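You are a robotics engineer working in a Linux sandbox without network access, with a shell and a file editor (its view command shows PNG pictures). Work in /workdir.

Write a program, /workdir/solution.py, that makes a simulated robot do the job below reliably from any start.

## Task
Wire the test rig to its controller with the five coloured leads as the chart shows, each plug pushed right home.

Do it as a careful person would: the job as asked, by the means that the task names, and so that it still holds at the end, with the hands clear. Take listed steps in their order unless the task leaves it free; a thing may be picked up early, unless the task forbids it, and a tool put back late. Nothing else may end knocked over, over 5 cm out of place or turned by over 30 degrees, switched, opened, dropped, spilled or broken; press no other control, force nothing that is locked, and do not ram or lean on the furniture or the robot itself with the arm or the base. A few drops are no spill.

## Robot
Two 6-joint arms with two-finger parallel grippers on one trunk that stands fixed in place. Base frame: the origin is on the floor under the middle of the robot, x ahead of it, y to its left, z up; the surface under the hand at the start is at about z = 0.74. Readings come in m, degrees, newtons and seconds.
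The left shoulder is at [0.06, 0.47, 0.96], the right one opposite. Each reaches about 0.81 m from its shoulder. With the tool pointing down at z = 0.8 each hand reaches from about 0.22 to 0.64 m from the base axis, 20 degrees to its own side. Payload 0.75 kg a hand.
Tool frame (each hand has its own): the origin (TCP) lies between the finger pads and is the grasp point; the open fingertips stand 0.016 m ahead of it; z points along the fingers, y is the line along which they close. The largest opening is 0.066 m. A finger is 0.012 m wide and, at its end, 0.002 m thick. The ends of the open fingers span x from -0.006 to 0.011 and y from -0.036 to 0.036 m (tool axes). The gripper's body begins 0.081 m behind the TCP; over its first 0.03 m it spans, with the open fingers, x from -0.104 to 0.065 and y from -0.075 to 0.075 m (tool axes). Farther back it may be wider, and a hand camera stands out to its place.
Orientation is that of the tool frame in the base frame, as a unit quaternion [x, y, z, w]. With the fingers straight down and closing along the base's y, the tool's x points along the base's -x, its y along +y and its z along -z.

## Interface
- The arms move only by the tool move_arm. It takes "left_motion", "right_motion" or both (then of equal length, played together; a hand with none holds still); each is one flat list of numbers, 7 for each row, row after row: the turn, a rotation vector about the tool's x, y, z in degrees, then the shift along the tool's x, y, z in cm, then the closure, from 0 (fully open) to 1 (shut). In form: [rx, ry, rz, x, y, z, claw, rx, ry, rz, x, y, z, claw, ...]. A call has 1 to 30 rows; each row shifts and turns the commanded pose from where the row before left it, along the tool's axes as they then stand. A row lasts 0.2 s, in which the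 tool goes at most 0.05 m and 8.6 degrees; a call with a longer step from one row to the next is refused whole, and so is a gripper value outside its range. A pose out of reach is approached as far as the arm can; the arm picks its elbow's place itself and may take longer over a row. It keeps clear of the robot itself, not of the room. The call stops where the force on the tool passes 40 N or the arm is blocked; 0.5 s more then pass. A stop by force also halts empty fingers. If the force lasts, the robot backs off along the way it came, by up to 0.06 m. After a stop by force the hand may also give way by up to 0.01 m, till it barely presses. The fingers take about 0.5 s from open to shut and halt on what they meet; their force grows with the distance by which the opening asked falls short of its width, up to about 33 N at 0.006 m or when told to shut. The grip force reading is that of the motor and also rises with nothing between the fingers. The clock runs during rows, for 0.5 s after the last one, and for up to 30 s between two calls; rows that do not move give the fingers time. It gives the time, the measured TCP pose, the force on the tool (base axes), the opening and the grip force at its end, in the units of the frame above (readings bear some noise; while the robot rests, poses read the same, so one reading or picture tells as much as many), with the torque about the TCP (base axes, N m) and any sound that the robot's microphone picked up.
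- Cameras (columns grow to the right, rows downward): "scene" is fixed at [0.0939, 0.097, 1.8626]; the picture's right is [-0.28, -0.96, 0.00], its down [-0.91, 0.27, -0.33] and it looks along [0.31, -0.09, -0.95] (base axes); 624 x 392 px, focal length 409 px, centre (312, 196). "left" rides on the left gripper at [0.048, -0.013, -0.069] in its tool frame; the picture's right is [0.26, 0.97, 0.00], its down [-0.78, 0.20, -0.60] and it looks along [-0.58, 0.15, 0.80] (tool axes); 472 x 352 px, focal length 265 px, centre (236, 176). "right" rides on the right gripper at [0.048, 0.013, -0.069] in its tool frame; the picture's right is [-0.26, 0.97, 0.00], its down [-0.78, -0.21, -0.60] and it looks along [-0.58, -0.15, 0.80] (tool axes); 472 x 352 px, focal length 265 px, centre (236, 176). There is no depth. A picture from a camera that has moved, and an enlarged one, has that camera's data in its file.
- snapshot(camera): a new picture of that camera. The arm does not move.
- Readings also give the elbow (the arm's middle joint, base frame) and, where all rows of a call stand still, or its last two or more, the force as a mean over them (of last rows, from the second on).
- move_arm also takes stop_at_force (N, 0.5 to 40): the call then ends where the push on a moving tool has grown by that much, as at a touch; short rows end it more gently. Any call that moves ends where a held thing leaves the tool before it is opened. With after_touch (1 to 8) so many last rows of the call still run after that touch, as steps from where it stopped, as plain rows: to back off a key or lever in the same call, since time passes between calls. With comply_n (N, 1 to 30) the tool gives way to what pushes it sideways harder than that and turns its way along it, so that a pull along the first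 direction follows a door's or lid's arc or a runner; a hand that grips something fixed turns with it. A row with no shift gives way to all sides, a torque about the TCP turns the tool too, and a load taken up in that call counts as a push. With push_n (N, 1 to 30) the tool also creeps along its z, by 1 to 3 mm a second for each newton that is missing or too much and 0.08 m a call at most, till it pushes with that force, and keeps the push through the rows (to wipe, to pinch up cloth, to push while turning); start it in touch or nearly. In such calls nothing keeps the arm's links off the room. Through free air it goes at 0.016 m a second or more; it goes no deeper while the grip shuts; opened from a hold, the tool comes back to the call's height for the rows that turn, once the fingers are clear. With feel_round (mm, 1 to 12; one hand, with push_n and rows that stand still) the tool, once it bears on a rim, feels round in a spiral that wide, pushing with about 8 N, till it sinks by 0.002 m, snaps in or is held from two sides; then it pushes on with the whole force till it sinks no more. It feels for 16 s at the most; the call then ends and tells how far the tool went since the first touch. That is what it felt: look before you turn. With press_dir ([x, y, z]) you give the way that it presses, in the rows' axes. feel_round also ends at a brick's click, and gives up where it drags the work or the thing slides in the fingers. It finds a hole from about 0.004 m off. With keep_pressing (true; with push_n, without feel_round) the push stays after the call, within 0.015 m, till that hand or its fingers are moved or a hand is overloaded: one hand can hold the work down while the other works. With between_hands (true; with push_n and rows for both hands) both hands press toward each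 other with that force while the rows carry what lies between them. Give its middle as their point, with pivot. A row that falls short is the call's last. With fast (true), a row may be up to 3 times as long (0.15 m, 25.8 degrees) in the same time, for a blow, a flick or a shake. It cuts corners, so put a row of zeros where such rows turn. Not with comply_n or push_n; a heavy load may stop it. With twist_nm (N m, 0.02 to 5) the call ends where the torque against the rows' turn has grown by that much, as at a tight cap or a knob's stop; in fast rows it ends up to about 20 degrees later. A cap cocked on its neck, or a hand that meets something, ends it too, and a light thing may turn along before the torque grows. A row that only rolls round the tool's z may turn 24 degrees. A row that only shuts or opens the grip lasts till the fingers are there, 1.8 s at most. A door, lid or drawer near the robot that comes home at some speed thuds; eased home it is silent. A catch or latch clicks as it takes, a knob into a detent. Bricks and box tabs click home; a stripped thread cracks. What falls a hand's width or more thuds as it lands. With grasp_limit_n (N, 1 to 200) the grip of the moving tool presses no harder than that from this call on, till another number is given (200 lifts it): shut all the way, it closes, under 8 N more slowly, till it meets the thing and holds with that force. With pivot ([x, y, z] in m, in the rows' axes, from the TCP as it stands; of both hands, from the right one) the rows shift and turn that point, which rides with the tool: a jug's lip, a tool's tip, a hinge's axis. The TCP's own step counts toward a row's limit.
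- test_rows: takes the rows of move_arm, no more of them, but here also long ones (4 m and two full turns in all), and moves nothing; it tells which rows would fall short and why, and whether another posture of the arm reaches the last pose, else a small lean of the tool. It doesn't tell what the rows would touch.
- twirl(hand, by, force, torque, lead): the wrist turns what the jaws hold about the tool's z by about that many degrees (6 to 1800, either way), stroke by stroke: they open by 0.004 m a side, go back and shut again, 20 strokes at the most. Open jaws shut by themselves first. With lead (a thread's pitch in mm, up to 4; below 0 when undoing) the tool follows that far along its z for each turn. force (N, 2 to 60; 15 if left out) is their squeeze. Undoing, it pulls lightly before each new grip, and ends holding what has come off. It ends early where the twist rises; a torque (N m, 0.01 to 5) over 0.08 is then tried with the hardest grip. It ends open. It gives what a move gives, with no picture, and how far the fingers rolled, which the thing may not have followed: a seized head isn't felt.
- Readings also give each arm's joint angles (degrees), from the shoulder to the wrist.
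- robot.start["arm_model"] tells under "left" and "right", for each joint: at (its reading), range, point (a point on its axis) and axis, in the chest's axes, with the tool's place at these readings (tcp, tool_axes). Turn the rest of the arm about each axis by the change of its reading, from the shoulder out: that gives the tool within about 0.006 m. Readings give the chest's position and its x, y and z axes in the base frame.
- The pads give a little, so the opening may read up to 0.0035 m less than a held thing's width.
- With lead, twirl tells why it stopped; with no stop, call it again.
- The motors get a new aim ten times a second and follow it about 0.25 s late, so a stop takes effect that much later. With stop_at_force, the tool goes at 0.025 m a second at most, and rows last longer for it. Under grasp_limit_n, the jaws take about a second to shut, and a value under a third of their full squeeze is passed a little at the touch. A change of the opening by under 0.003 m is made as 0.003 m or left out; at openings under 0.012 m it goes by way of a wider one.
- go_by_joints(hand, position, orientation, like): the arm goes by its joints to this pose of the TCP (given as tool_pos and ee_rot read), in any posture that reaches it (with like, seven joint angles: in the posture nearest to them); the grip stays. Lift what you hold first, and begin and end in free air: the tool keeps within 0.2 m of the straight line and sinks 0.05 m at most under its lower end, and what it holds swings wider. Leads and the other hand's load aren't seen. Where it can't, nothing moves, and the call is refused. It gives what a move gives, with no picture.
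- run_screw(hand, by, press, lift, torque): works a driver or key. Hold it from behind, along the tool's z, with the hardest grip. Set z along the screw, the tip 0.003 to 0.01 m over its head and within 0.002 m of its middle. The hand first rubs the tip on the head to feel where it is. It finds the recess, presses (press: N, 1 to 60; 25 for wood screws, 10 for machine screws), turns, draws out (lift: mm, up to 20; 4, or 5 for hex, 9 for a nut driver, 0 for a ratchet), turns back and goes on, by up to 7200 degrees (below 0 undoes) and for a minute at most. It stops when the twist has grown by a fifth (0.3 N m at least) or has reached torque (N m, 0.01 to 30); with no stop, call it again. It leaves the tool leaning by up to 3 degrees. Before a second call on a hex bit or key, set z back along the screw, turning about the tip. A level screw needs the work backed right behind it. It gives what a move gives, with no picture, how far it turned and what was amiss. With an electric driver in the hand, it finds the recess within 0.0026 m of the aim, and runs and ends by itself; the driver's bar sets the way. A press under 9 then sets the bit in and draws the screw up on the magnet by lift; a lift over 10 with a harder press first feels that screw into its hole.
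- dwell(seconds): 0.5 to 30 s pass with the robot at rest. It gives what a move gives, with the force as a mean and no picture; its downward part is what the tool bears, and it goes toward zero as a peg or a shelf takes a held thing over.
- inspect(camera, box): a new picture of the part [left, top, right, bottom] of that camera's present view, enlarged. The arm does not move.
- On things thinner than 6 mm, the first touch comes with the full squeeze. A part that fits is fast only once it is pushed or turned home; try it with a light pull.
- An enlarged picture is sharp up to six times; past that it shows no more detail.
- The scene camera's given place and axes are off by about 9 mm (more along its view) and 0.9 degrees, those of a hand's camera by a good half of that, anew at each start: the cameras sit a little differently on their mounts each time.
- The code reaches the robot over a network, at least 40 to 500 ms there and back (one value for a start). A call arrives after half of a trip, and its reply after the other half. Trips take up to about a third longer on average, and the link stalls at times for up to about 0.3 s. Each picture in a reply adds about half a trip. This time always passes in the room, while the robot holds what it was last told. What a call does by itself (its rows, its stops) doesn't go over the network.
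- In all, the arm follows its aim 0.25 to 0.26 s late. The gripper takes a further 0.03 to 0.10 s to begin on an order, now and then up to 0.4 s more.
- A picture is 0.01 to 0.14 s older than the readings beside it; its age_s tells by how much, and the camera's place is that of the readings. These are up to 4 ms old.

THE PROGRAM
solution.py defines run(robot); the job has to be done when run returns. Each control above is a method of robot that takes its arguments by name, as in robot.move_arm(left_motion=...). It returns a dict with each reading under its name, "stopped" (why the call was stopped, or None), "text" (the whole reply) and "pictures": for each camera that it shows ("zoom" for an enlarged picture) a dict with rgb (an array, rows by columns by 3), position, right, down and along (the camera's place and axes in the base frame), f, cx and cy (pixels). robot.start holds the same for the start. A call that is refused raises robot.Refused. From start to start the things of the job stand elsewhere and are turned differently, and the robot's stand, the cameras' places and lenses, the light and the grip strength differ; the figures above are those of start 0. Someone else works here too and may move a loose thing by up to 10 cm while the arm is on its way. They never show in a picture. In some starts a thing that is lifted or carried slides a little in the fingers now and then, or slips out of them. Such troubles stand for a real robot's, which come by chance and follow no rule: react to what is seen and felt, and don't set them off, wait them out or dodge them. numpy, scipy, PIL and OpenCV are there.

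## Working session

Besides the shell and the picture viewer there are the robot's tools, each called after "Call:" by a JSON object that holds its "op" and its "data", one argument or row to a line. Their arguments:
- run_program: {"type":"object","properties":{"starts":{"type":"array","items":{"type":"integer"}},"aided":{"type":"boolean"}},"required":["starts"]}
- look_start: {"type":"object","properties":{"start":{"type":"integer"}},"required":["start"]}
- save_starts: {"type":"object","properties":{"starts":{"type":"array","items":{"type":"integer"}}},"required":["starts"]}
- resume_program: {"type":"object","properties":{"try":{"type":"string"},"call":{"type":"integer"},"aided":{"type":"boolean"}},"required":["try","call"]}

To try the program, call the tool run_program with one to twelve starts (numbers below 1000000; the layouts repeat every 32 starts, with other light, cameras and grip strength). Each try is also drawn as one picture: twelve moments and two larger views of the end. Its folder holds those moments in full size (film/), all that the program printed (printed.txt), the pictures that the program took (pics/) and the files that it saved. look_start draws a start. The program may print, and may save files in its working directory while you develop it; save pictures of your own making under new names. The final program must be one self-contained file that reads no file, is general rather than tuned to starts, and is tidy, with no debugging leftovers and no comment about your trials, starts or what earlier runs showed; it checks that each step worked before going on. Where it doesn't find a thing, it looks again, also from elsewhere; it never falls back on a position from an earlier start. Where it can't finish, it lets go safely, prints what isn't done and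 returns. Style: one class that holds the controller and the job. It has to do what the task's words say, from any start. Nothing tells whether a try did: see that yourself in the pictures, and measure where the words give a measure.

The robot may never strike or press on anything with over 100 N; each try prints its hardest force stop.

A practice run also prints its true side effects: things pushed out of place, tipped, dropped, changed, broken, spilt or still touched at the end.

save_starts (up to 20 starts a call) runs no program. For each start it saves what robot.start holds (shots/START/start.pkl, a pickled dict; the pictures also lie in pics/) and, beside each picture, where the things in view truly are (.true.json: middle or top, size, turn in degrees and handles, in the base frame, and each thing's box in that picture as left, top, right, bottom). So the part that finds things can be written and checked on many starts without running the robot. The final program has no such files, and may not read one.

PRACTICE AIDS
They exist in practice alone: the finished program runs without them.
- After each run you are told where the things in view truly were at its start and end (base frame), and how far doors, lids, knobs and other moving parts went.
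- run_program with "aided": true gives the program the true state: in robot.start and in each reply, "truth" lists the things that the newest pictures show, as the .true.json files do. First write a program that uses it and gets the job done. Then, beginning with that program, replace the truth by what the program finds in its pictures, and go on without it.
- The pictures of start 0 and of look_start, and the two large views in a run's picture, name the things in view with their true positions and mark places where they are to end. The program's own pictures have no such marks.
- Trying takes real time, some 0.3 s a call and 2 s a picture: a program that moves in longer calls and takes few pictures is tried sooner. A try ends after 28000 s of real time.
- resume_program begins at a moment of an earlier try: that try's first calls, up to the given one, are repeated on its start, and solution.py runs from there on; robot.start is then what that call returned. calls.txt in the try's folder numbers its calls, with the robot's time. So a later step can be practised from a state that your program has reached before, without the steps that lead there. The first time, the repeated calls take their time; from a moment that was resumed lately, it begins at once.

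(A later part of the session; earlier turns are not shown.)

Call:
{"op": "run_program", "data": {
  "starts": [2020,2022,2014,2015,2028,2000,2016,2017,2018,2019,2021,2023]
}}

```text
start 2020: the program ran to its end; ended at 504 s after 406 calls; force stops 5, the hardest at 40 N; side effects: none; picture: runs/032_start2020/film.png
truly, at the start (base frame, m): red lead middle [0.334, 0.027, 0.743]; red plug middle [0.327, 0.374, 0.748], turned 4.0 degrees; red plug middle [0.336, -0.321, 0.748], turned 3.0 degrees; black lead middle [0.237, -0.053, 0.743]; black plug middle [0.231, 0.273, 0.748], turned 2.0 degrees; black plug middle [0.244, -0.38, 0.748], turned 2.0 degrees; yellow lead middle [0.369, -0.055, 0.744]; yellow plug middle [0.271, 0.25, 0.748], turned 16.0 degrees; yellow plug middle [0.435, -0.368, 0.748], turned 13.0 degrees; green lead middle [0.271, 0.028, 0.743]; green plug middle [0.257, 0.388, 0.748], turned 3.0 degrees; green plug middle [0.287, -0.332, 0.748], turned 3.0 degrees; blue lead middle [0.414, 0.061, 0.743]; blue plug middle [0.369, 0.394, 0.748], turned 9.0 degrees; blue plug middle [0.458, -0.272, 0.748], turned 9.0 degrees
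truly, at the end (base frame, m): red lead middle [0.336, 0.188, 0.757]; red plug middle [0.481, 0.41, 0.79], turned -90.0 degrees; red plug middle [0.481, -0.035, 0.79], turned 103.0 degrees; black lead middle [0.352, 0.127, 0.762]; black plug middle [0.481, 0.345, 0.79], turned -92.0 degrees; black plug middle [0.481, -0.095, 0.79], turned -90.0 degrees; yellow lead middle [0.375, 0.01, 0.759]; yellow plug middle [0.479, 0.255, 0.79], turned -89.0 degrees; yellow plug middle [0.479, -0.235, 0.79], turned 88.0 degrees; green lead middle [0.336, -0.056, 0.758]; green plug middle [0.479, 0.18, 0.79], turned -98.0 degrees; green plug middle [0.479, -0.295, 0.79], turned 161.0 degrees; blue lead middle [0.425, 0.02, 0.757]; blue plug middle [0.479, 0.105, 0.79], turned -91.0 degrees; blue plug middle [0.479, -0.175, 0.79], turned 85.0 degrees

gaps [0.7, 0.4, 0.5, 0.4, 0.5, 0.2, 0.7, 0.5, 0.6, 0.3] real 808

start 2022: the program ran to its end; ended at 588 s after 476 calls; force stops 11, the hardest at 40 N; side effects: none; picture: runs/032_start2022/film.png
truly, at the start (base frame, m): red lead middle [0.311, -0.066, 0.743]; red plug middle [0.306, 0.284, 0.748], turned 2.0 degrees; red plug middle [0.315, -0.417, 0.748], turned 2.0 degrees; black lead middle [0.282, -0.011, 0.743]; black plug middle [0.268, 0.315, 0.748], turned 3.0 degrees; black plug middle [0.296, -0.338, 0.748], turned 3.0 degrees; yellow lead middle [0.433, -0.08, 0.744]; yellow plug middle [0.522, 0.225, 0.748], turned 145.0 degrees; yellow plug middle [0.385, -0.4, 0.748], turned -7.0 degrees; green lead middle [0.378, 0.095, 0.743]; green plug middle [0.404, 0.454, 0.748], turned -3.0 degrees; green plug middle [0.354, -0.265, 0.748], turned -3.0 degrees; blue lead middle [0.469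, 0.129, 0.743]; blue plug middle [0.506, 0.463, 0.748], turned -5.0 degrees; blue plug middle [0.432, -0.206, 0.748], turned -5.0 degrees
truly, at the end (base frame, m): red lead middle [0.386, 0.191, 0.758]; red plug middle [0.531, 0.41, 0.79], turned -88.0 degrees; red plug middle [0.531, -0.035, 0.79], turned -91.0 degrees; black lead middle [0.403, 0.127, 0.762]; black plug middle [0.531, 0.345, 0.79], turned -90.0 degrees; black plug middle [0.531, -0.095, 0.79], turned 87.0 degrees; yellow lead middle [0.431, 0.014, 0.76]; yellow plug middle [0.529, 0.255, 0.79], turned 89.0 degrees; yellow plug middle [0.529, -0.235, 0.79], turned 99.0 degrees; green lead middle [0.387, -0.056, 0.757]; green plug middle [0.529, 0.18, 0.79], turned -88.0 degrees; green plug middle [0.529, -0.295, 0.79], turned 87.0 degrees; blue lead middle [0.46, 0.02, 0.759]; blue plug middle [0.529, 0.105, 0.79], turned -103.0 degrees; blue plug middle [0.529, -0.175, 0.79], turned -23.0 degrees
right hand, blue lead: a pose is out of reach
right hand, red lead: the plug does not go into its socket
gaps [0.3, 0.2, 0.8, 0.4, 0.3, 0.5, 0.2, 0.5, 0.2, -0.2] real 999

start 2014: the program ran to its end; ended at 465 s after 374 calls; force stops 2, the hardest at 40 N; side effects: none; picture: runs/032_start2014/film.png
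truly, at the start (base frame, m): red lead middle [0.336, -0.094, 0.744]; red plug middle [0.302, 0.253, 0.748], turned -4.0 degrees; red plug middle [0.341, -0.442, 0.748], turned 2.0 degrees; black lead middle [0.22, -0.024, 0.743]; black plug middle [0.225, 0.303, 0.748], turned 0.0 degrees; black plug middle [0.215, -0.35, 0.748], turned 0.0 degrees; yellow lead middle [0.446, -0.073, 0.743]; yellow plug middle [0.466, 0.25, 0.748], turned -3.0 degrees; yellow plug middle [0.426, -0.397, 0.748], turned -3.0 degrees; green lead middle [0.334, 0.058, 0.743]; green plug middle [0.376, 0.415, 0.748], turned -6.0 degrees; green plug middle [0.292, -0.299, 0.748], turned -6.0 degrees; blue lead middle [0.427, 0.043, 0.743]; blue plug middle [0.457, 0.378, 0.748], turned -4.0 degrees; blue plug middle [0.396, -0.292, 0.748], turned -4.0 degrees
truly, at the end (base frame, m): red lead middle [0.354, 0.105, 0.758]; red plug middle [0.481, 0.36, 0.79], turned -91.0 degrees; red plug middle [0.481, -0.085, 0.79], turned -126.0 degrees; black lead middle [0.351, 0.076, 0.762]; black plug middle [0.481, 0.295, 0.79], turned -97.0 degrees; black plug middle [0.481, -0.145, 0.79], turned 72.0 degrees; yellow lead middle [0.376, -0.041, 0.758]; yellow plug middle [0.479, 0.205, 0.791], turned 100.0 degrees; yellow plug middle [0.479, -0.285, 0.79], turned 90.0 degrees; green lead middle [0.356, -0.076, 0.76]; green plug middle [0.479, 0.13, 0.79], turned -173.0 degrees; green plug middle [0.479, -0.345, 0.79], turned 64.0 degrees; blue lead middle [0.351, -0.031, 0.759]; blue plug middle [0.479, 0.055, 0.79], turned 96.0 degrees; blue plug middle [0.479, -0.225, 0.79], turned 132.0 degrees

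gaps [0.7, 0.2, 0.8, 0.4, 0.7, 0.6, 0.2, 0.6, 0.4, 0.3] real 790

start 2015: the program ran to its end; ended at 662 s after 475 calls; force stops 4, the hardest at 40 N; side effects: none; picture: runs/032_start2015/film.png
truly, at the start (base frame, m): red lead middle [0.325, -0.042, 0.743]; red plug middle [0.329, 0.309, 0.748], turned 0.0 degrees; red plug middle [0.32, -0.392, 0.748], turned 0.0 degrees; black lead middle [0.232, -0.034, 0.743]; black plug middle [0.244, 0.292, 0.748], turned -1.0 degrees; black plug middle [0.219, -0.36, 0.748], turned -1.0 degrees; yellow lead middle [0.429, -0.135, 0.743]; yellow plug middle [0.422, 0.189, 0.748], turned 2.0 degrees; yellow plug middle [0.437, -0.46, 0.748], turned 2.0 degrees; green lead middle [0.305, 0.037, 0.743]; green plug middle [0.31, 0.397, 0.748], turned 1.0 degrees; green plug middle [0.302, -0.324, 0.748], turned 0.0 degrees; blue lead middle [0.292, -0.11, 0.744]; blue plug middle [0.395, 0.194, 0.748], turned -45.0 degrees; blue plug middle [0.264, -0.443, 0.748], turned -2.0 degrees
truly, at the end (base frame, m): red lead middle [0.343, 0.116, 0.758]; red plug middle [0.481, 0.36, 0.79], turned -89.0 degrees; red plug middle [0.481, -0.085, 0.79], turned 91.0 degrees; black lead middle [0.351, 0.077, 0.765]; black plug middle [0.481, 0.295, 0.79], turned -89.0 degrees; black plug middle [0.481, -0.145, 0.79], turned 85.0 degrees; yellow lead middle [0.377, -0.042, 0.759]; yellow plug middle [0.479, 0.205, 0.79], turned 99.0 degrees; yellow plug middle [0.479, -0.285, 0.79], turned 90.0 degrees; green lead middle [0.338, -0.103, 0.759]; green plug middle [0.479, 0.13, 0.79], turned 95.0 degrees; green plug middle [0.479, -0.345, 0.791], turned 73.0 degrees; blue lead middle [0.345,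 -0.028, 0.758]; blue plug middle [0.479, 0.055, 0.79], turned -88.0 degrees; blue plug middle [0.479, -0.225, 0.79], turned -94.0 degrees

gaps [0.5, 0.6, 0.4, 0.6, 1.0, 0.4, 0.3, 0.5, 0.5, -0.1] real 1026

start 2028: the program ran to its end; ended at 485 s after 445 calls; force stops 5, the hardest at 40 N; side effects: none; picture: runs/032_start2028/film.png
truly, at the start (base frame, m): red lead middle [0.437, -0.08, 0.743]; red plug middle [0.445, 0.269, 0.748], turned -1.0 degrees; red plug middle [0.428, -0.428, 0.748], turned -2.0 degrees; black lead middle [0.217, 0.0, 0.743]; black plug middle [0.22, 0.327, 0.748], turned 1.0 degrees; black plug middle [0.215, -0.326, 0.748], turned 1.0 degrees; yellow lead middle [0.422, -0.022, 0.744]; yellow plug middle [0.391, 0.3, 0.748], turned -163.0 degrees; yellow plug middle [0.465, -0.337, 0.748], turned 17.0 degrees; green lead middle [0.309, -0.071, 0.743]; green plug middle [0.279, 0.288, 0.748], turned 6.0 degrees; green plug middle [0.34, -0.43, 0.748], turned 6.0 degrees; blue lead middle [0.405, 0.074, 0.743]; blue plug middle [0.418, 0.41, 0.748], turned -1.0 degrees; blue plug middle [0.391, -0.262, 0.748], turned -1.0 degrees
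truly, at the end (base frame, m): red lead middle [0.411, 0.124, 0.759]; red plug middle [0.481, 0.41, 0.79], turned -89.0 degrees; red plug middle [0.481, -0.035, 0.79], turned -82.0 degrees; black lead middle [0.353, 0.123, 0.765]; black plug middle [0.481, 0.345, 0.79], turned -90.0 degrees; black plug middle [0.481, -0.095, 0.79], turned 35.0 degrees; yellow lead middle [0.394, 0.032, 0.761]; yellow plug middle [0.479, 0.255, 0.79], turned -89.0 degrees; yellow plug middle [0.479, -0.235, 0.79], turned -91.0 degrees; green lead middle [0.336, -0.057, 0.758]; green plug middle [0.479, 0.18, 0.79], turned -106.0 degrees; green plug middle [0.479, -0.295, 0.79], turned 9.0 degrees; blue lead middle [0.368, 0.036, 0.756]; blue plug middle [0.479, 0.105, 0.79], turned -162.0 degrees; blue plug middle [0.479, -0.175, 0.79], turned -149.0 degrees

gaps [0.4, 0.4, 0.3, 0.1, 0.2, 0.2, -0.1, 0.8, 0.7, 0.8] real 911

start 2000: the program ran to its end; ended at 704 s after 455 calls; force stops 6, the hardest at 40 N; side effects: none; picture: runs/032_start2000/film.png
truly, at the start (base frame, m): red lead middle [0.42, 0.095, 0.743]; red plug middle [0.375, 0.441, 0.748], turned 9.0 degrees; red plug middle [0.462, -0.248, 0.748], turned 1.0 degrees; black lead middle [0.213, 0.004, 0.743]; black plug middle [0.218, 0.33, 0.748], turned 0.0 degrees; black plug middle [0.208, -0.323, 0.748], turned 0.0 degrees; yellow lead middle [0.395, -0.111, 0.743]; yellow plug middle [0.458, 0.206, 0.748], turned -13.0 degrees; yellow plug middle [0.334, -0.43, 0.748], turned -10.0 degrees; green lead middle [0.28, -0.087, 0.743]; green plug middle [0.278, 0.273, 0.748], turned 1.0 degrees; green plug middle [0.284, -0.448, 0.748], turned 1.0 degrees; blue lead middle [0.367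, 0.014, 0.743]; blue plug middle [0.373, 0.35, 0.748], turned 0.0 degrees; blue plug middle [0.361, -0.323, 0.748], turned -5.0 degrees
truly, at the end (base frame, m): red lead middle [0.341, 0.142, 0.757]; red plug middle [0.481, 0.36, 0.79], turned -86.0 degrees; red plug middle [0.481, -0.085, 0.79], turned 91.0 degrees; black lead middle [0.352, 0.079, 0.763]; black plug middle [0.481, 0.295, 0.79], turned -81.0 degrees; black plug middle [0.481, -0.145, 0.79], turned 84.0 degrees; yellow lead middle [0.375, -0.038, 0.759]; yellow plug middle [0.479, 0.205, 0.79], turned 88.0 degrees; yellow plug middle [0.479, -0.285, 0.79], turned -18.0 degrees; green lead middle [0.338, -0.103, 0.757]; green plug middle [0.479, 0.13, 0.79], turned -87.0 degrees; green plug middle [0.479, -0.345, 0.79], turned 115.0 degrees; blue lead middle [0.347, -0.029, 0.758]; blue plug middle [0.479, 0.055, 0.791], turned -101.0 degrees; blue plug middle [0.479, -0.225, 0.79], turned 86.0 degrees

gaps [-0.0, -0.2, 0.3, 0.5, 0.7, 0.5, 0.0, 0.4, 0.4, -0.2] real 1112

start 2016: the program ran to its end; ended at 1625 s after 1113 calls; force stops 11, the hardest at 40 N; side effects: none; picture: runs/032_start2016/film.png
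truly, at the start (base frame, m): red lead middle [0.388, 0.094, 0.743]; red plug middle [0.4, 0.445, 0.748], turned -1.0 degrees; red plug middle [0.376, -0.256, 0.748], turned -1.0 degrees; black lead middle [0.284, -0.011, 0.743]; black plug middle [0.303, 0.315, 0.748], turned -2.0 degrees; black plug middle [0.265, -0.337, 0.748], turned -2.0 degrees; yellow lead middle [0.448, -0.063, 0.745]; yellow plug middle [0.45, 0.261, 0.748], turned 2.0 degrees; yellow plug middle [0.445, -0.387, 0.748], turned 179.0 degrees; green lead middle [0.367, -0.096, 0.743]; green plug middle [0.363, 0.264, 0.748], turned 2.0 degrees; green plug middle [0.374, -0.456, 0.748], turned 2.0 degrees; blue lead middle [0.451, -0.089, 0.743]; blue plug middle [0.49, 0.245, 0.748], turned -6.0 degrees; blue plug middle [0.407, -0.421, 0.748], turned 177.0 degrees
truly, at the end (base frame, m): red lead middle [0.353, 0.181, 0.754]; red plug middle [0.531, 0.41, 0.79], turned -89.0 degrees; red plug middle [0.313, -0.001, 0.752], turned 29.0 degrees; black lead middle [0.413, 0.128, 0.756]; black plug middle [0.531, 0.345, 0.79], turned 28.0 degrees; black plug middle [0.531, -0.095, 0.789], turned 117.0 degrees; yellow lead middle [0.424, 0.009, 0.759]; yellow plug middle [0.529, 0.255, 0.79], turned -108.0 degrees; yellow plug middle [0.529, -0.235, 0.79], turned -103.0 degrees; green lead middle [0.388, -0.06, 0.757]; green plug middle [0.529, 0.18, 0.79], turned -67.0 degrees; green plug middle [0.529, -0.295, 0.79], turned 139.0 degrees; blue lead middle [0.459, -0.029, 0.76]; blue plug middle [0.529, 0.105, 0.791], turned 103.0 degrees; blue plug middle [0.529, -0.175, 0.79], turned -90.0 degrees
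right hand, blue lead: no plug lies flat where it was seen
right hand, red lead: the plug does not go into its socket
right hand, red lead: no plug lies flat where it was seen
right hand, red lead: no plug lies flat where it was seen
right hand, red lead: no plug lies flat where it was seen
right hand, red lead: no plug lies flat where it was seen
right hand, red lead: the socket is empty
right hand, red lead: no plug lies flat where it was seen
right hand, red lead: no plug lies flat where it was seen
right hand, red lead: no plug lies flat where it was seen
right hand, red lead: the socket is empty
right hand, red lead: the socket is empty
right hand, red lead: no plug lies flat where it was seen
right hand, red lead: no plug lies flat where it was seen
right hand, red lead: no plug lies flat where it was seen
right hand, red lead: the socket is empty
right hand, red lead: the cord cannot be reached
right hand, red lead: the socket is empty
right hand, red lead: the cord cannot be reached
right hand, red lead: the socket is empty
right hand, red lead: the cord cannot be reached
right hand, red lead: the socket is empty
right hand, red lead: the socket is empty
right hand, red lead: the cord cannot be reached
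right hand, red lead: the socket is empty
right hand, red lead: the cord cannot be reached
right hand, red lead: the socket is empty
right hand, red lead: the cord cannot be reached
right hand, red lead: the socket is empty
right hand, red lead: the cord cannot be reached
right hand, red lead: the socket is empty
Not done: the red plug is not home in the controller
gaps [0.1, 0.0, 0.3, 0.1, 0.1, 0.7, 0.6, 0.4, 0.3] real 2177

start 2017: the program ran to its end; ended at 569 s after 476 calls; force stops 8, the hardest at 40 N; side effects: none; picture: runs/032_start2017/film.png
truly, at the start (base frame, m): red lead middle [0.389, -0.031, 0.743]; red plug middle [0.363, 0.319, 0.748], turned 5.0 degrees; red plug middle [0.414, -0.381, 0.748], turned 5.0 degrees; black lead middle [0.277, 0.003, 0.743]; black plug middle [0.297, 0.329, 0.748], turned -3.0 degrees; black plug middle [0.257, -0.323, 0.748], turned -3.0 degrees; yellow lead middle [0.505, 0.01, 0.743]; yellow plug middle [0.512, 0.334, 0.748], turned 0.0 degrees; yellow plug middle [0.519, -0.312, 0.748], turned 12.0 degrees; green lead middle [0.466, 0.12, 0.743]; green plug middle [0.435, 0.479, 0.748], turned 5.0 degrees; green plug middle [0.491, -0.24, 0.748], turned -7.0 degrees; blue lead middle [0.465, -0.058, 0.743]; blue plug middle [0.434, 0.276, 0.748], turned 7.0 degrees; blue plug middle [0.496, -0.392, 0.748], turned 6.0 degrees
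truly, at the end (base frame, m): red lead middle [0.387, 0.191, 0.758]; red plug middle [0.531, 0.41, 0.79], turned -91.0 degrees; red plug middle [0.531, -0.035, 0.79], turned -92.0 degrees; black lead middle [0.403, 0.128, 0.762]; black plug middle [0.531, 0.345, 0.79], turned -100.0 degrees; black plug middle [0.531, -0.095, 0.79], turned 90.0 degrees; yellow lead middle [0.425, 0.016, 0.758]; yellow plug middle [0.529, 0.255, 0.79], turned 92.0 degrees; yellow plug middle [0.529, -0.235, 0.79], turned 95.0 degrees; green lead middle [0.424, -0.043, 0.756]; green plug middle [0.529, 0.18, 0.79], turned -96.0 degrees; green plug middle [0.529, -0.295, 0.79], turned 68.0 degrees; blue lead middle [0.408, -0.057, 0.757]; blue plug middle [0.529, 0.105, 0.79], turned -78.0 degrees; blue plug middle [0.529, -0.175, 0.79], turned 91.0 degrees
right hand, green lead: no plug lies flat where it was seen
gaps [0.4, -0.0, 0.7, 0.4, 0.6, 0.5, 0.5, 0.6, 0.3, 0.0] real 1018

start 2018: the program ran to its end; ended at 525 s after 404 calls; force stops 3, the hardest at 40 N; side effects: none; picture: runs/032_start2018/film.png
truly, at the start (base frame, m): red lead middle [0.385, 0.029, 0.743]; red plug middle [0.424, 0.378, 0.748], turned -5.0 degrees; red plug middle [0.346, -0.319, 0.748], turned -5.0 degrees; black lead middle [0.218, -0.062, 0.743]; black plug middle [0.225, 0.264, 0.748], turned 0.0 degrees; black plug middle [0.211, -0.388, 0.748], turned 0.0 degrees; yellow lead middle [0.427, -0.025, 0.743]; yellow plug middle [0.437, 0.299, 0.748], turned -1.0 degrees; yellow plug middle [0.418, -0.349, 0.748], turned -1.0 degrees; green lead middle [0.274, -0.064, 0.743]; green plug middle [0.277, 0.296, 0.748], turned 0.0 degrees; green plug middle [0.271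, -0.425, 0.748], turned -12.0 degrees; blue lead middle [0.298, -0.176, 0.743]; blue plug middle [0.361, 0.154, 0.748], turned -10.0 degrees; blue plug middle [0.234, -0.506, 0.748], turned -10.0 degrees
truly, at the end (base frame, m): red lead middle [0.343, 0.062, 0.758]; red plug middle [0.481, 0.31, 0.79], turned 89.0 degrees; red plug middle [0.481, -0.135, 0.79], turned -109.0 degrees; black lead middle [0.353, 0.024, 0.763]; black plug middle [0.481, 0.245, 0.79], turned 90.0 degrees; black plug middle [0.481, -0.195, 0.79], turned 90.0 degrees; yellow lead middle [0.378, -0.089, 0.759]; yellow plug middle [0.479, 0.155, 0.79], turned 86.0 degrees; yellow plug middle [0.479, -0.335, 0.791], turned 73.0 degrees; green lead middle [0.341, -0.135, 0.758]; green plug middle [0.479, 0.08, 0.79], turned -94.0 degrees; green plug middle [0.479, -0.395, 0.79], turned -90.0 degrees; blue lead middle [0.344, -0.108, 0.758]; blue plug middle [0.479, 0.005, 0.79], turned -89.0 degrees; blue plug middle [0.479, -0.274, 0.79], turned -90.0 degrees

gaps [0.3, 0.1, 0.4, 0.3, 0.6, 0.2, 0.0, 0.8, 0.5, 0.6] real 946

start 2019: the program ran to its end; ended at 627 s after 413 calls; force stops 13, the hardest at 40 N; side effects: none; picture: runs/032_start2019/film.png
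truly, at the start (base frame, m): red lead middle [0.394, -0.045, 0.743]; red plug middle [0.387, 0.305, 0.748], turned 2.0 degrees; red plug middle [0.399, -0.396, 0.748], turned 2.0 degrees; black lead middle [0.283, 0.025, 0.743]; black plug middle [0.265, 0.351, 0.748], turned 4.0 degrees; black plug middle [0.301, -0.301, 0.748], turned 4.0 degrees; yellow lead middle [0.477, 0.039, 0.744]; yellow plug middle [0.514, 0.354, 0.748], turned -3.0 degrees; yellow plug middle [0.442, -0.27, 0.748], turned 13.0 degrees; green lead middle [0.338, 0.061, 0.743]; green plug middle [0.331, 0.421, 0.748], turned 2.0 degrees; green plug middle [0.346, -0.3, 0.748], turned 2.0 degrees; blue lead middle [0.452, -0.018, 0.743]; blue plug middle [0.439, 0.318, 0.748], turned 5.0 degrees; blue plug middle [0.481, -0.352, 0.748], turned 5.0 degrees
truly, at the end (base frame, m): red lead middle [0.386, 0.183, 0.759]; red plug middle [0.531, 0.41, 0.79], turned -89.0 degrees; red plug middle [0.531, -0.035, 0.79], turned -91.0 degrees; black lead middle [0.402, 0.125, 0.763]; black plug middle [0.531, 0.345, 0.79], turned -89.0 degrees; black plug middle [0.53, -0.095, 0.789], turned 117.0 degrees; yellow lead middle [0.426, 0.012, 0.76]; yellow plug middle [0.529, 0.255, 0.791], turned 97.0 degrees; yellow plug middle [0.529, -0.235, 0.79], turned -103.0 degrees; green lead middle [0.387, -0.054, 0.759]; green plug middle [0.529, 0.18, 0.79], turned -114.0 degrees; green plug middle [0.529, -0.295, 0.79], turned 0.0 degrees; blue lead middle [0.435, -0.025, 0.757]; blue plug middle [0.529, 0.105, 0.79], turned -94.0 degrees; blue plug middle [0.529, -0.175, 0.791], turned 83.0 degrees
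right hand, red lead: the plug does not go into its socket
gaps [1.1, 0.3, 0.6, 0.5, 0.4, 0.6, 1.2, 0.7, 0.4, 0.2] real 1040

start 2021: the program ran to its end; ended at 568 s after 358 calls; force stops 9, the hardest at 40 N; side effects: none; picture: runs/032_start2021/film.png
truly, at the start (base frame, m): red lead middle [0.464, 0.115, 0.743]; red plug middle [0.422, 0.459, 0.748], turned 5.0 degrees; red plug middle [0.514, -0.221, 0.748], turned -6.0 degrees; black lead middle [0.329, -0.09, 0.744]; black plug middle [0.273, 0.23, 0.748], turned 5.0 degrees; black plug middle [0.374, -0.411, 0.748], turned 9.0 degrees; yellow lead middle [0.505, -0.011, 0.744]; yellow plug middle [0.453, 0.292, 0.748], turned 34.0 degrees; yellow plug middle [0.49, -0.327, 0.748], turned -173.0 degrees; green lead middle [0.307, 0.034, 0.743]; green plug middle [0.334, 0.391, 0.748], turned -3.0 degrees; green plug middle [0.273, -0.324, 0.748], turned -4.0 degrees; blue lead middle [0.426, -0.013, 0.743]; blue plug middle [0.4, 0.322, 0.748], turned 5.0 degrees; blue plug middle [0.451, -0.348, 0.748], turned 5.0 degrees
truly, at the end (base frame, m): red lead middle [0.462, 0.189, 0.756]; red plug middle [0.531, 0.41, 0.79], turned -90.0 degrees; red plug middle [0.531, -0.035, 0.79], turned -90.0 degrees; black lead middle [0.405, 0.119, 0.759]; black plug middle [0.531, 0.345, 0.79], turned -95.0 degrees; black plug middle [0.531, -0.095, 0.79], turned -95.0 degrees; yellow lead middle [0.427, 0.01, 0.759]; yellow plug middle [0.529, 0.255, 0.79], turned 89.0 degrees; yellow plug middle [0.529, -0.235, 0.79], turned 90.0 degrees; green lead middle [0.386, -0.048, 0.757]; green plug middle [0.529, 0.18, 0.79], turned 62.0 degrees; green plug middle [0.529, -0.295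, 0.79], turned 10.0 degrees; blue lead middle [0.394, 0.013, 0.76]; blue plug middle [0.529, 0.105, 0.79], turned -90.0 degrees; blue plug middle [0.529, -0.175, 0.79], turned 102.0 degrees

gaps [0.3, 0.3, 0.3, 0.7, 0.8, 0.7, 0.4, 0.6, 0.5, 0.5] real 900

start 2023: the program ran to its end; ended at 486 s after 416 calls; force stops 10, the hardest at 40 N; side effects: none; picture: runs/032_start2023/film.png
truly, at the start (base frame, m): red lead middle [0.437, -0.012, 0.743]; red plug middle [0.376, 0.331, 0.748], turned 2.0 degrees; red plug middle [0.498, -0.357, 0.748], turned 10.0 degrees; black lead middle [0.264, 0.072, 0.743]; black plug middle [0.27, 0.399, 0.748], turned 0.0 degrees; black plug middle [0.257, -0.254, 0.748], turned 0.0 degrees; yellow lead middle [0.466, 0.083, 0.744]; yellow plug middle [0.483, 0.407, 0.748], turned -3.0 degrees; yellow plug middle [0.451, -0.241, 0.748], turned -5.0 degrees; green lead middle [0.445, 0.201, 0.743]; green plug middle [0.406, 0.559, 0.748], turned 8.0 degrees; green plug middle [0.486, -0.157, 0.748], turned 4.0 degrees; blue lead middle [0.405, -0.002, 0.744]; blue plug middle [0.528, 0.309, 0.748], turned 153.0 degrees; blue plug middle [0.327, -0.327, 0.748], turned -8.0 degrees
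truly, at the end (base frame, m): red lead middle [0.424, 0.199, 0.756]; red plug middle [0.531, 0.46, 0.79], turned -89.0 degrees; red plug middle [0.531, 0.014, 0.79], turned -84.0 degrees; black lead middle [0.402, 0.179, 0.763]; black plug middle [0.531, 0.395, 0.79], turned -115.0 degrees; black plug middle [0.531, -0.045, 0.79], turned -91.0 degrees; yellow lead middle [0.428, 0.062, 0.76]; yellow plug middle [0.529, 0.305, 0.79], turned 91.0 degrees; yellow plug middle [0.529, -0.185, 0.79], turned 101.0 degrees; green lead middle [0.436, 0.033, 0.754]; green plug middle [0.529, 0.23, 0.79], turned 80.0 degrees; green plug middle [0.529, -0.246, 0.789], turned 104.0 degrees; blue lead middle [0.388, 0.067, 0.758]; blue plug middle [0.529, 0.155, 0.79], turned 90.0 degrees; blue plug middle [0.529, -0.125, 0.79], turned 91.0 degrees

gaps [0.4, 0.5, 0.6, 0.6, 0.9, 0.4, 0.3, 0.2, 0.5, 1.0] real 877
```

```bash
cd /workdir && cat lg.py && cat rec.py && for r in 2016 2019 2022; do echo == $r; grep -n "does not go\|out of reach\|RESYNC\|RELAXED" runs/032_start$r/log.txt | cut -c1-160 | head -30; done
```

```text
import sys,re
d,a,b=sys.argv[1],int(sys.argv[2]),int(sys.argv[3]); skip=sys.argv[4] if len(sys.argv)>4 else 'zzzz'; n=0
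for l in open(f'runs/{d}/log.txt'):
    m=re.search(r'\[(\d+)\] |STOP (\d+)',l)
    if m: n=int(m[1] or m[2])
    if a<=n<=b and not re.search(skip,l): print(re.sub(r'\s+',' ',l.strip().replace('; the commanded pose is now the measured one','').replace('(the readings are from after the stop)',''))[:150])
import pickle,time,traceback
from PIL import Image
np.set_printoptions(precision=4,suppress=True,linewidth=170)
class Rec:
    def __init__(s,r): s.r=r; s.start=r.start; s.Refused=r.Refused; s.st=r.start; s.pics=[]; s.n=0; s.truth=None; s.w=None
    def __getattr__(s,n):
        def f(**k):
            r=getattr(s.r,n)(**k); s.n+=1
            if r.get('truth'): s.truth=r['truth']
            if 'left_tool_pos' in r: s.st=r
            if r.get('stopped'): print('  STOP',s.n,r['stopped'])
            return r
        return f
LOG=[]
def mm(v): return np.round(1000*np.asarray(v),1)
def dg(v): return np.round(np.degrees(v),1)
class Dev(Wiring):
    k=0
    def note(s,tag,*a):
        if tag in('sight','held','socket'):
            view,pose,hits=a[:3]; segs=a[3] if len(a)>3 else s.plug_outline(view)(pose)
            im=np.clip(view.rgb*170,0,255); im[view.hidden>0]=im[view.hidden>0]*.8+(25,0,25); im=im.astype('u1')
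            for i,q in enumerate(s.project(view,carry(pose,segs.mean(1)))):
                c=(0,255,255) if len(hits)!=len(segs) or hits[i]==1 else (255,0,255) if hits[i]==0 else (120,120,120)
                if np.abs(q).max()<3000: cv2.circle(im,(int(q[0]),int(q[1])),1,c,-1)
            s.k+=1; Image.fromarray(im).save(f'o{s.robot.n:03d}_{s.k:03d}_{tag}.jpg',quality=90)
            print(f' [{s.robot.n}]',tag,mm(pose[:3,3]),'ypr',Rotation.from_matrix(pose[:3,:3]).as_euler('ZYX',degrees=True).round(1),'hits',int(np.nansum(hits)),int(np.sum(hits==0)))
        elif tag in('edge','foul'):
            view,pose=a[:2]; im=np.clip(view.rgb*170,0,255); im[view.hidden>0]=im[view.hidden>0]*.8+(25,0,25); im=im.astype('u1')
            pts=[(carry(pose,s.plug_outline(view)(pose).mean(1)),(0,255,255))]+[(carry(t,[(x,0,z) for x in(-.002,.011) for z in(.016,.01,.004)]),c) for t,c in zip(a[2:-1],((255,255,0),(255,0,0)))]
            for P,c in pts:
                for q in s.project(view,P): cv2.circle(im,(int(q[0]),int(q[1])),2,c,-1)
            s.k+=1; Image.fromarray(im).save(f'o{s.robot.n:03d}_{s.k:03d}_{tag}.jpg',quality=90); print(f' [{s.robot.n}]',tag,*[mm(t[:3,3]) for t in a[2:-1]],round(float(a[-1]),3))
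        elif tag=='scan': Image.fromarray(np.clip(np.nan_to_num(a[0][::-1,::-1])*170,0,255).astype('u1')).save(f'scan{s.robot.n:03d}.jpg',quality=92)
        else: print(f' [{s.robot.n}]',tag,*[round(float(x),4) if isinstance(x,float) else x if not isinstance(x,np.ndarray) else mm(x[:3,3]) if x.shape==(4,4) else mm(x) for x in a])
    def connect(s,colour,plugs):
        print(f'== [{s.robot.n}] t={s.state["time_s"]}',colour,*[(h,*mm(p[:2,3]).tolist(),round(heading(p)),'space',float(mm(s.elbow_room(colour,p)))) for h,p in plugs.items()]); Wiring.connect(s,colour,plugs)
        if s.robot.truth: print('   truth',[(t['centre'],t['tilt']) for t in s.robot.truth if t['name']==colour+' plug'])
    def scan(s,closely=False):
        s.dump(f'w{s.robot.n:03d}.pkl'); r=Wiring.scan(s,closely); print(f' [{s.robot.n}] loose',closely,{c:[(*np.round(1000*p[:2,3]).astype(int).tolist(),round(heading(p))) for p in v] for c,v in r.items() if v}); return r
    def insert(s,hand,colour):
        print(f' [{s.robot.n}] insert',hand,colour); s.dump(f'i{s.robot.n:03d}.pkl'); Wiring.insert(s,hand,colour)
    def survey(s,h):
        Wiring.survey(s,h); print('survey',h,s.robot.n,dg(s.arms[h].offsets),mm(s.boxes[h].pose[:3,3]),round(heading(s.boxes[h].pose),2))
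    def play(s,rows):
        r=Wiring.play(s,rows)
        for h in rows: LOG.append((h,s.robot.n,s.arms[h].aim,s.reading(h),s.joints(h),s.state[h+'_ft_force'],s.state[h+'_moment'],bool(r),False))
        return r
    def drive(s,ways,*a,**k):
        r=Wiring.drive(s,ways,*a,**k)
        if r and 'reach' in r: print('  STOP',s.robot.n,r)
        for h,p in ways.items():
            m=gap(p[-1],s.pose(h))
            if not r and not is_close(p[-1],s.pose(h),.02,5): print(f' [{s.robot.n}] FAR',h,mm(p[-1][:3,3]),mm(m[:3]),dg(m[3:]),dg(s.joints(h)))
        return r
    def settle(s,hand,goal,*a,**k):
        n=s.robot.n; m0=gap(goal,s.pose(hand)); Wiring.settle(s,hand,goal,*a,**k); m=gap(goal,s.pose(hand))
        print(f' [{s.robot.n}] settle',mm(m0[:3]),dg(m0[3:]),'->',mm(m[:3]),dg(m[3:]),s.robot.n-n,'calls F',s.state[hand+'_ft_force'])
    def dump(s,name='w.pkl'):
        pickle.dump({k:v for k,v in vars(s).items() if k not in('robot','table','state')},open(name,'wb'))
def revive(robot,name):
    r=Rec(robot); w=Dev.__new__(Dev); vars(w).update(pickle.load(open(name,'rb'))); w.robot=r; w.state=robot.start
    return r,w
def logged(w,job):
    import sys,io
    t0=time.time(); out=sys.stdout; sys.stdout=open('log.txt','w')
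    try: job()
    except Exception: traceback.print_exc(file=sys.stdout); traceback.print_exc(file=out)
    finally:
        sys.stdout.close(); sys.stdout=out; pickle.dump(LOG,open('moves.pkl','wb'))
        L=open('log.txt').read().split('\n'); print('\n'.join(l[:110] for l in L if ' lead: ' in l or l.startswith(('Stopped','Not done')))); print('gaps',[round(1000*float(v),1) for v in w.plugged.values()],'real',round(time.time()-t0))
def run(robot):
    w=Dev(Rec(robot)); logged(w,w.run)
== 2016
301:right hand, red lead: the plug does not go into its socket
408:  STOP 710 a pose is out of reach
409:  STOP 710 a pose is out of reach
410:  STOP 710 a pose is out of reach
== 2019
170:right hand, red lead: the plug does not go into its socket
199: [268] RESYNC left [ 6.1 -4.8  6.5 11.3 54.   8. ] [ 0.4  1.5 -1.2]
== 2022
69:  STOP 115 a pose is out of reach
70:right hand, blue lead: a pose is out of reach
254:right hand, red lead: the plug does not go into its socket
324: [444] RELAXED right [-2.1  2.2 -0.3]
```

View /workdir/runs/032_start2016/film.png

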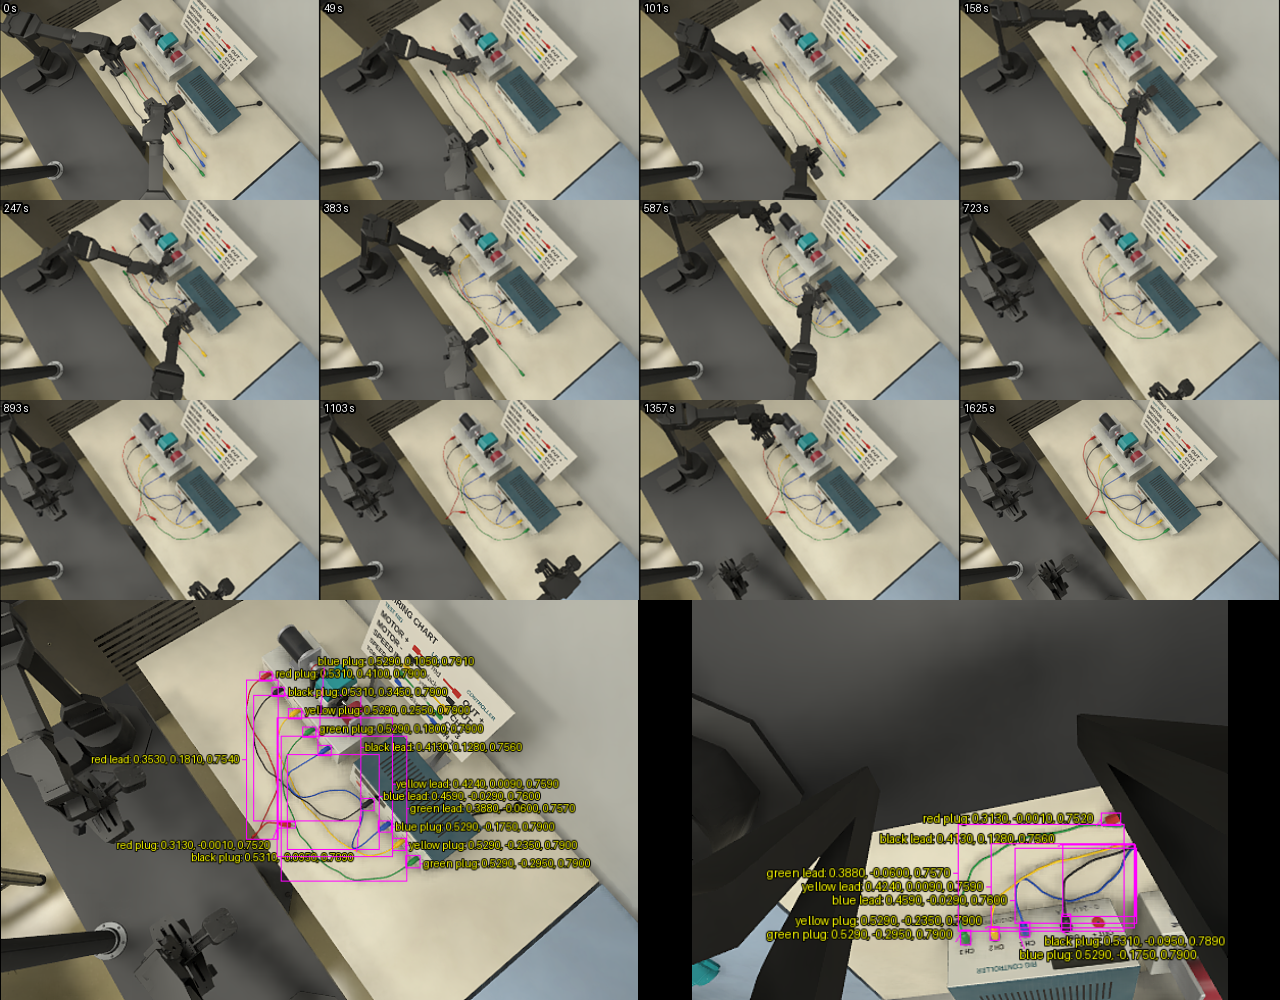

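```bash
cd /workdir && sed -n 235,345p runs/032_start2016/log.txt | sed 's/; the commanded pose is now the measured one//; s/(the readings are from after the stop)//' | tr -s ' ' | cut -c1-140
```

```text
 [343] gripped left 0.0146
 [345] sight [ 380.1 -274.2 748. ] ypr [-94.3 -0.1 -1.1] hits 37 2
 [345] plan right (0.016, 0, 25.0, 0, 0.024, 0.0005) True 0.0 0.0499
 [347] sight [ 380.6 -272.9 748.7] ypr [-94.2 0.4 -1.2] hits 53 3
 [349] edge [ 382.4 -247.2 776.7] [ 382.4 -247.2 776.7] 0.011
 [353] settle [-2.5 -2. -7.2] [-0.4 0.2 -0.4] -> [0.6 0.8 1.2] [ 0.2 -0. 0.1] 2 calls F [-0.4, -1.3, -4.2]
 [355] settle [0.6 0.8 1.2] [ 0.2 -0. 0.1] -> [1. 0.3 0.8] [-0. -0.3 0.1] 2 calls F [-1.1, -0.6, -4.9]
 [357] sight [ 381.6 -271.8 748.7] ypr [-93.5 0.6 -8.8] hits 57 5
 [361] settle [-1.5 -4.7 -7.9] [-0.3 0.2 0.2] -> [1. 1.2 1.3] [ 0.4 -0.4 0. ] 3 calls F [7.2, 5.7, -3.5]
 [362] gripped right 0.0146
 [365] foul 0.0
 [366] insert left red
 [367] settle [12.6 0.1 -1.5] [0.5 0. 0.1] -> [-0.7 -0.7 0.4] [ 0.1 -0.1 -0.1] 1 calls F [-9.2, -0.1, 4.2]
 [368] held [502.8 414.1 788.4] ypr [ 1.3 1.1 -20.6] hits 40 2
 [368] socket [540.4 412.1 789.3] ypr [ 0.2 -0. -0. ] hits 32 0
 [368] inhand [-11.3 0.5 18.7] 26.2 -20.0 0.0094
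 [371] settle [ 1.2 -0.4 0.7] [-0.1 0.2 0.2] -> [ 1.2 -0.4 0.7] [-0.1 0.2 0.2] 0 calls F [-10.7, -1.0, 3.3]
 [371] press 2 [-18.2 0.4 -0.7] [-10.7, -1.0, 3.3]
 [372] press 6 [-9.5 -0.2 -0.8] [-14.2, 0.0, 3.4]
 [373] press 9 [-5.5 -0.2 -0.5] [-11.8, 1.2, 1.9]
 [374] press 12 [-2.5 -0.2 -0.8] [-24.4, 1.3, 4.9]
 [375] press 14 [ 1.7 0.1 -0. ] [-28.2, 0.4, 3.4]
 [376] press 16 [ 2. -0. -0.1] [-37.4, -0.4, 4.6]
 STOP 377 stopped in row 1 (left hand): the force on the tool passed its limit at 40 N 
 [381] sight [540.1 411.1 789. ] ypr [ -0.7 1.1 -10.6] hits 38 0
 [381] socket [540.6 411.2 788.6] ypr [ 0.2 0. -0. ] hits 39 0
 [381] seat left red 0.5
 [381] insert right red
 [383] settle [10. 1.7 -0.8] [-0.5 -0.4 0.4] -> [-0.6 -0.5 -1.8] [-0.3 0.4 -0.2] 2 calls F [-6.4, -6.6, 3.6]
 [384] held [512.7 -40. 793.4] ypr [-1.4 -3.7 11.9] hits 32 14
 [384] socket [552.8 -40.2 790.5] ypr [-0.5 -0. 0. ] hits 38 0
 [384] inhand [-11.7 -0.2 15.5] 21.9 10.0 0.0087
 [387] settle [-1.1 -1.1 -0.7] [-0. 0.1 0. ] -> [-1.1 -1.1 -0.7] [-0. 0.1 0. ] 0 calls F [-15.2, -16.3, 2.9]
 [387] press 2 [-15.9 1.2 0.7] [-15.2, -16.3, 2.9]
 [388] press 6 [-10.5 0.7 -1.8] [-19.0, -16.2, 2.5]
 [389] press 9 [-6.1 1.2 -1.3] [-21.8, -16.3, 0.0]
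 STOP 390 stopped in row 2 (right hand): the force on the tool passed its limit at 40 N 
 [392] settle [-15. 0.2 5.1] [ 0.2 -0.5 -0.2] -> [-0.2 0.4 -0.3] [0.1 0.1 0. ] 1 calls F [15.2, 16.1, -4.8]
 [393] held [513.4 -40.2 790.3] ypr [-0.8 -2.8 11.1] hits 33 14
 [393] socket [552.8 -39.6 789.5] ypr [-0.5 -0. 0. ] hits 39 0
 [393] inhand [-11.9 -0.2 15.7] 21.3 10.0 0.009
 [396] settle [ 0. -0.7 -1. ] [-0.1 0. 0. ] -> [ 0. -0.7 -1. ] [-0.1 0. 0. ] 0 calls F [-15.4, -16.1, 2.5]
 [396] press 2 [-17. 0.8 1. ] [-15.4, -16.1, 2.5]
 [397] press 6 [-12.8 2.7 1.7] [-23.1, -18.7, 3.3]
 [398] press 9 [-12.8 3.1 1.5] [-19.5, -11.5, 2.8]
 [399] pressed 9 [-12.6 3.5 1.5] [-17.2, -4.3, 3.7]
 [403] settle [-15.6 -3.2 2.1] [ 0.1 -0.3 -0.2] -> [ 0.2 -0.1 -2. ] [-0. 0. -0.] 1 calls F [15.5, 15.9, -5.6]
 [404] held [512.6 -39.3 791. ] ypr [-1.5 -3.4 11. ] hits 34 13
 [404] socket [552.9 -40. 789.8] ypr [-0.5 -0. 0. ] hits 44 0
 [404] inhand [-12. -0.3 15.6] 20.5 10.0 0.0089
 [407] settle [ 0. -0.1 -0.2] [ 0. -0.1 -0. ] -> [ 0. -0.1 -0.2] [ 0. -0.1 -0. ] 0 calls F [-15.6, -16.4, 1.4]
 [407] press 2 [-17. 0.2 0.2] [-15.6, -16.4, 1.4]
 [408] press 6 [-12.5 3.2 -0.9] [-25.3, -20.4, 4.5]
 [409] press 9 [-12.5 4.3 -1. ] [-14.1, -3.2, 4.3]
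 [410] press 12 [-12.4 4.5 -1.1] [-29.2, -15.1, 2.5]
 STOP 411 stopped in row 2 (right hand): the force on the tool passed its limit at 40 N 
 [413] settle [-16. -0.5 5.8] [ 0. -0.3 -0.2] -> [ 0.2 0. -0.9] [-0.1 0.2 -0.2] 1 calls F [15.6, 16.9, -5.6]
 [414] held [513.1 -39.5 791.8] ypr [-0.9 -4.6 11.3] hits 36 11
 [414] socket [552.9 -39.9 790.1] ypr [-0.5 -0. 0. ] hits 44 0
 [414] inhand [-12.3 -0.3 15.9] 19.6 10.0 0.0093
 [419] settle [-1.3 -1.8 -0.8] [-0.3 0.3 -0.5] -> [-0.1 -0.8 -2.2] [-0.2 0.1 0. ] 2 calls F [-14.7, -16.4, 2.2]
 [419] press 2 [-16.9 0.9 2.2] [-14.7, -16.4, 2.2]
 [420] press 6 [-12.5 3.4 2.2] [-23.8, -19.7, 4.1]
 [421] press 9 [-12.3 4.1 2. ] [-16.4, -6.9, 5.3]
 [422] press 12 [-12. 4.5 1. ] [-6.5, 5.5, 3.9]
 STOP 423 stopped in row 3 (right hand): the force on the tool passed its limit at 40 N 
right hand, red lead: the plug does not go into its socket
 [424] putback right red
 [424] spot right [463.7 -80. 747.4] 0
 [427] settle [ -0.7 0. -13.1] [-0.6 0.4 0.5] -> [-1.6 -0.8 -2.2] [-0.1 0.5 -0. ] 2 calls F [-5.8, -7.7, 8.9]
 [435] loose False {'red': [(459, -79, -22)]}
== [435] t=608.4 red ('right', 458.9, -79.1, -22, 'space', 8.899999618530273)
 [438] sight [461.6 -80.4 747.2] ypr [-10.7 1.2 2.8] hits 31 14
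 [438] plan right (0.016, 0, 10, 0, 0.024, 0.004) False 51.4 0.0202
 [440] sight [462.7 -79.5 745.6] ypr [-14.1 5.3 -28.1] hits 35 26
 [442] edge [445.6 -75.2 772.2] [445.6 -75.2 772.2] 0.0
 [446] settle [ 0.5 -1.1 -6.3] [-0.6 -0.1 -0.3] -> [-1. -0.5 -0.7] [0.3 0.2 0.3] 2 calls F [-13.4, -14.0, 4.4]
 [446] settle [-1. -0.5 -0.7] [0.3 0.2 0.3] -> [-1. -0.5 -0.7] [0.3 0.2 0.3] 0 calls F [-13.4, -14.0, 4.4]
 [448] sight [475.6 -82.9 745.6] ypr [-6.8 4.9 7.3] hits 31 23
 [452] settle [ 4.4 -0.8 -4.9] [ 0.3 -0.5 0.3] -> [-0.7 -0.3 -0.6] [-0.1 0.1 -0.3] 3 calls F [-13.9, -14.4, 5.6]
 [453] gripped right 0.0146
 [454] spot right [383.7 -65. 747.4] -50
 [457] settle [ 2.9 -2. -10.2] [-0.3 0.1 -0.5] -> [-0.6 0.5 2.1] [0.3 0.1 0.2] 2 calls F [2.0, 2.9, -4.5]
 [461] sight [392.9 -72. 747.7] ypr [-30.6 -1.3 10.5] hits 17 24
right hand, red lead: no plug lies flat where it was seen
 [466] loose False {'red': [(401, -73, -38)]}
== [466] t=651.0 red ('right', 400.9, -72.5, -38, 'space', 6.599999904632568)
 [469] sight [408.7 -79.2 746.3] ypr [-29.6 2.3 7.9] hits 28 12
 [469] plan right (0.024, 0, 10, 0, 0.024, 0.0005) False 30.0 0.0705
 [471] sight [384.5 -60.2 746.2] ypr [141.1 -2.7 -6.8] hits 27 32
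right hand, red lead: no plug lies flat where it was seen
 [476] loose False {'red': [(401, -73, -38)]}
== [476] t=668.2 red ('right', 400.9, -72.5, -38, 'space', 6.599999904632568)
 [479] sight [408.4 -77.8 747. ] ypr [-29.6 1.5 11.9] hits 28 15
 [479] plan right (0.024, 0, 10, 0, 0.024, 0.0005) False 30.0 0.0708
 [481] sight [408.3 -78.4 744.4] ypr [-32.9 1.6 18.9] hits 30 31
right hand, red lead: no plug lies flat where it was seen
 [486] loose False {}
 [517] loose True {'red': [(401, -73, -38)]}
== [517] t=731.0 red ('right', 400.9, -72.5, -38, 'space', 8.199999809265137)
 [520] sight [408.3 -78.8 746.5] ypr [-29.1 2.2 8.1] hits 28 15
 [520] plan right (0.024, 0, 10, 0, 0.024, 0.0005) False 30.0 0.0709
 [522] sight [383.6 -60.5 746.4] ypr [143.1 -2.7 1.2] hits 27 32
right hand, red lead: no plug lies flat where it was seen
 [527] loose False {}
 [558] loose True {}
 [561] sight [552.8 -39.3 789.7] ypr [-0.8 0.1 0.2] hits 1 37
 [563] sight [552.7 -39.4 789.7] ypr [-0.5 0. 0. ] hits 0 28
 [563] seat right red None
right hand, red lead: the socket is empty
 [565] tug right [395. -74.4 747.4] [305. -44.2 758.7] 168
```

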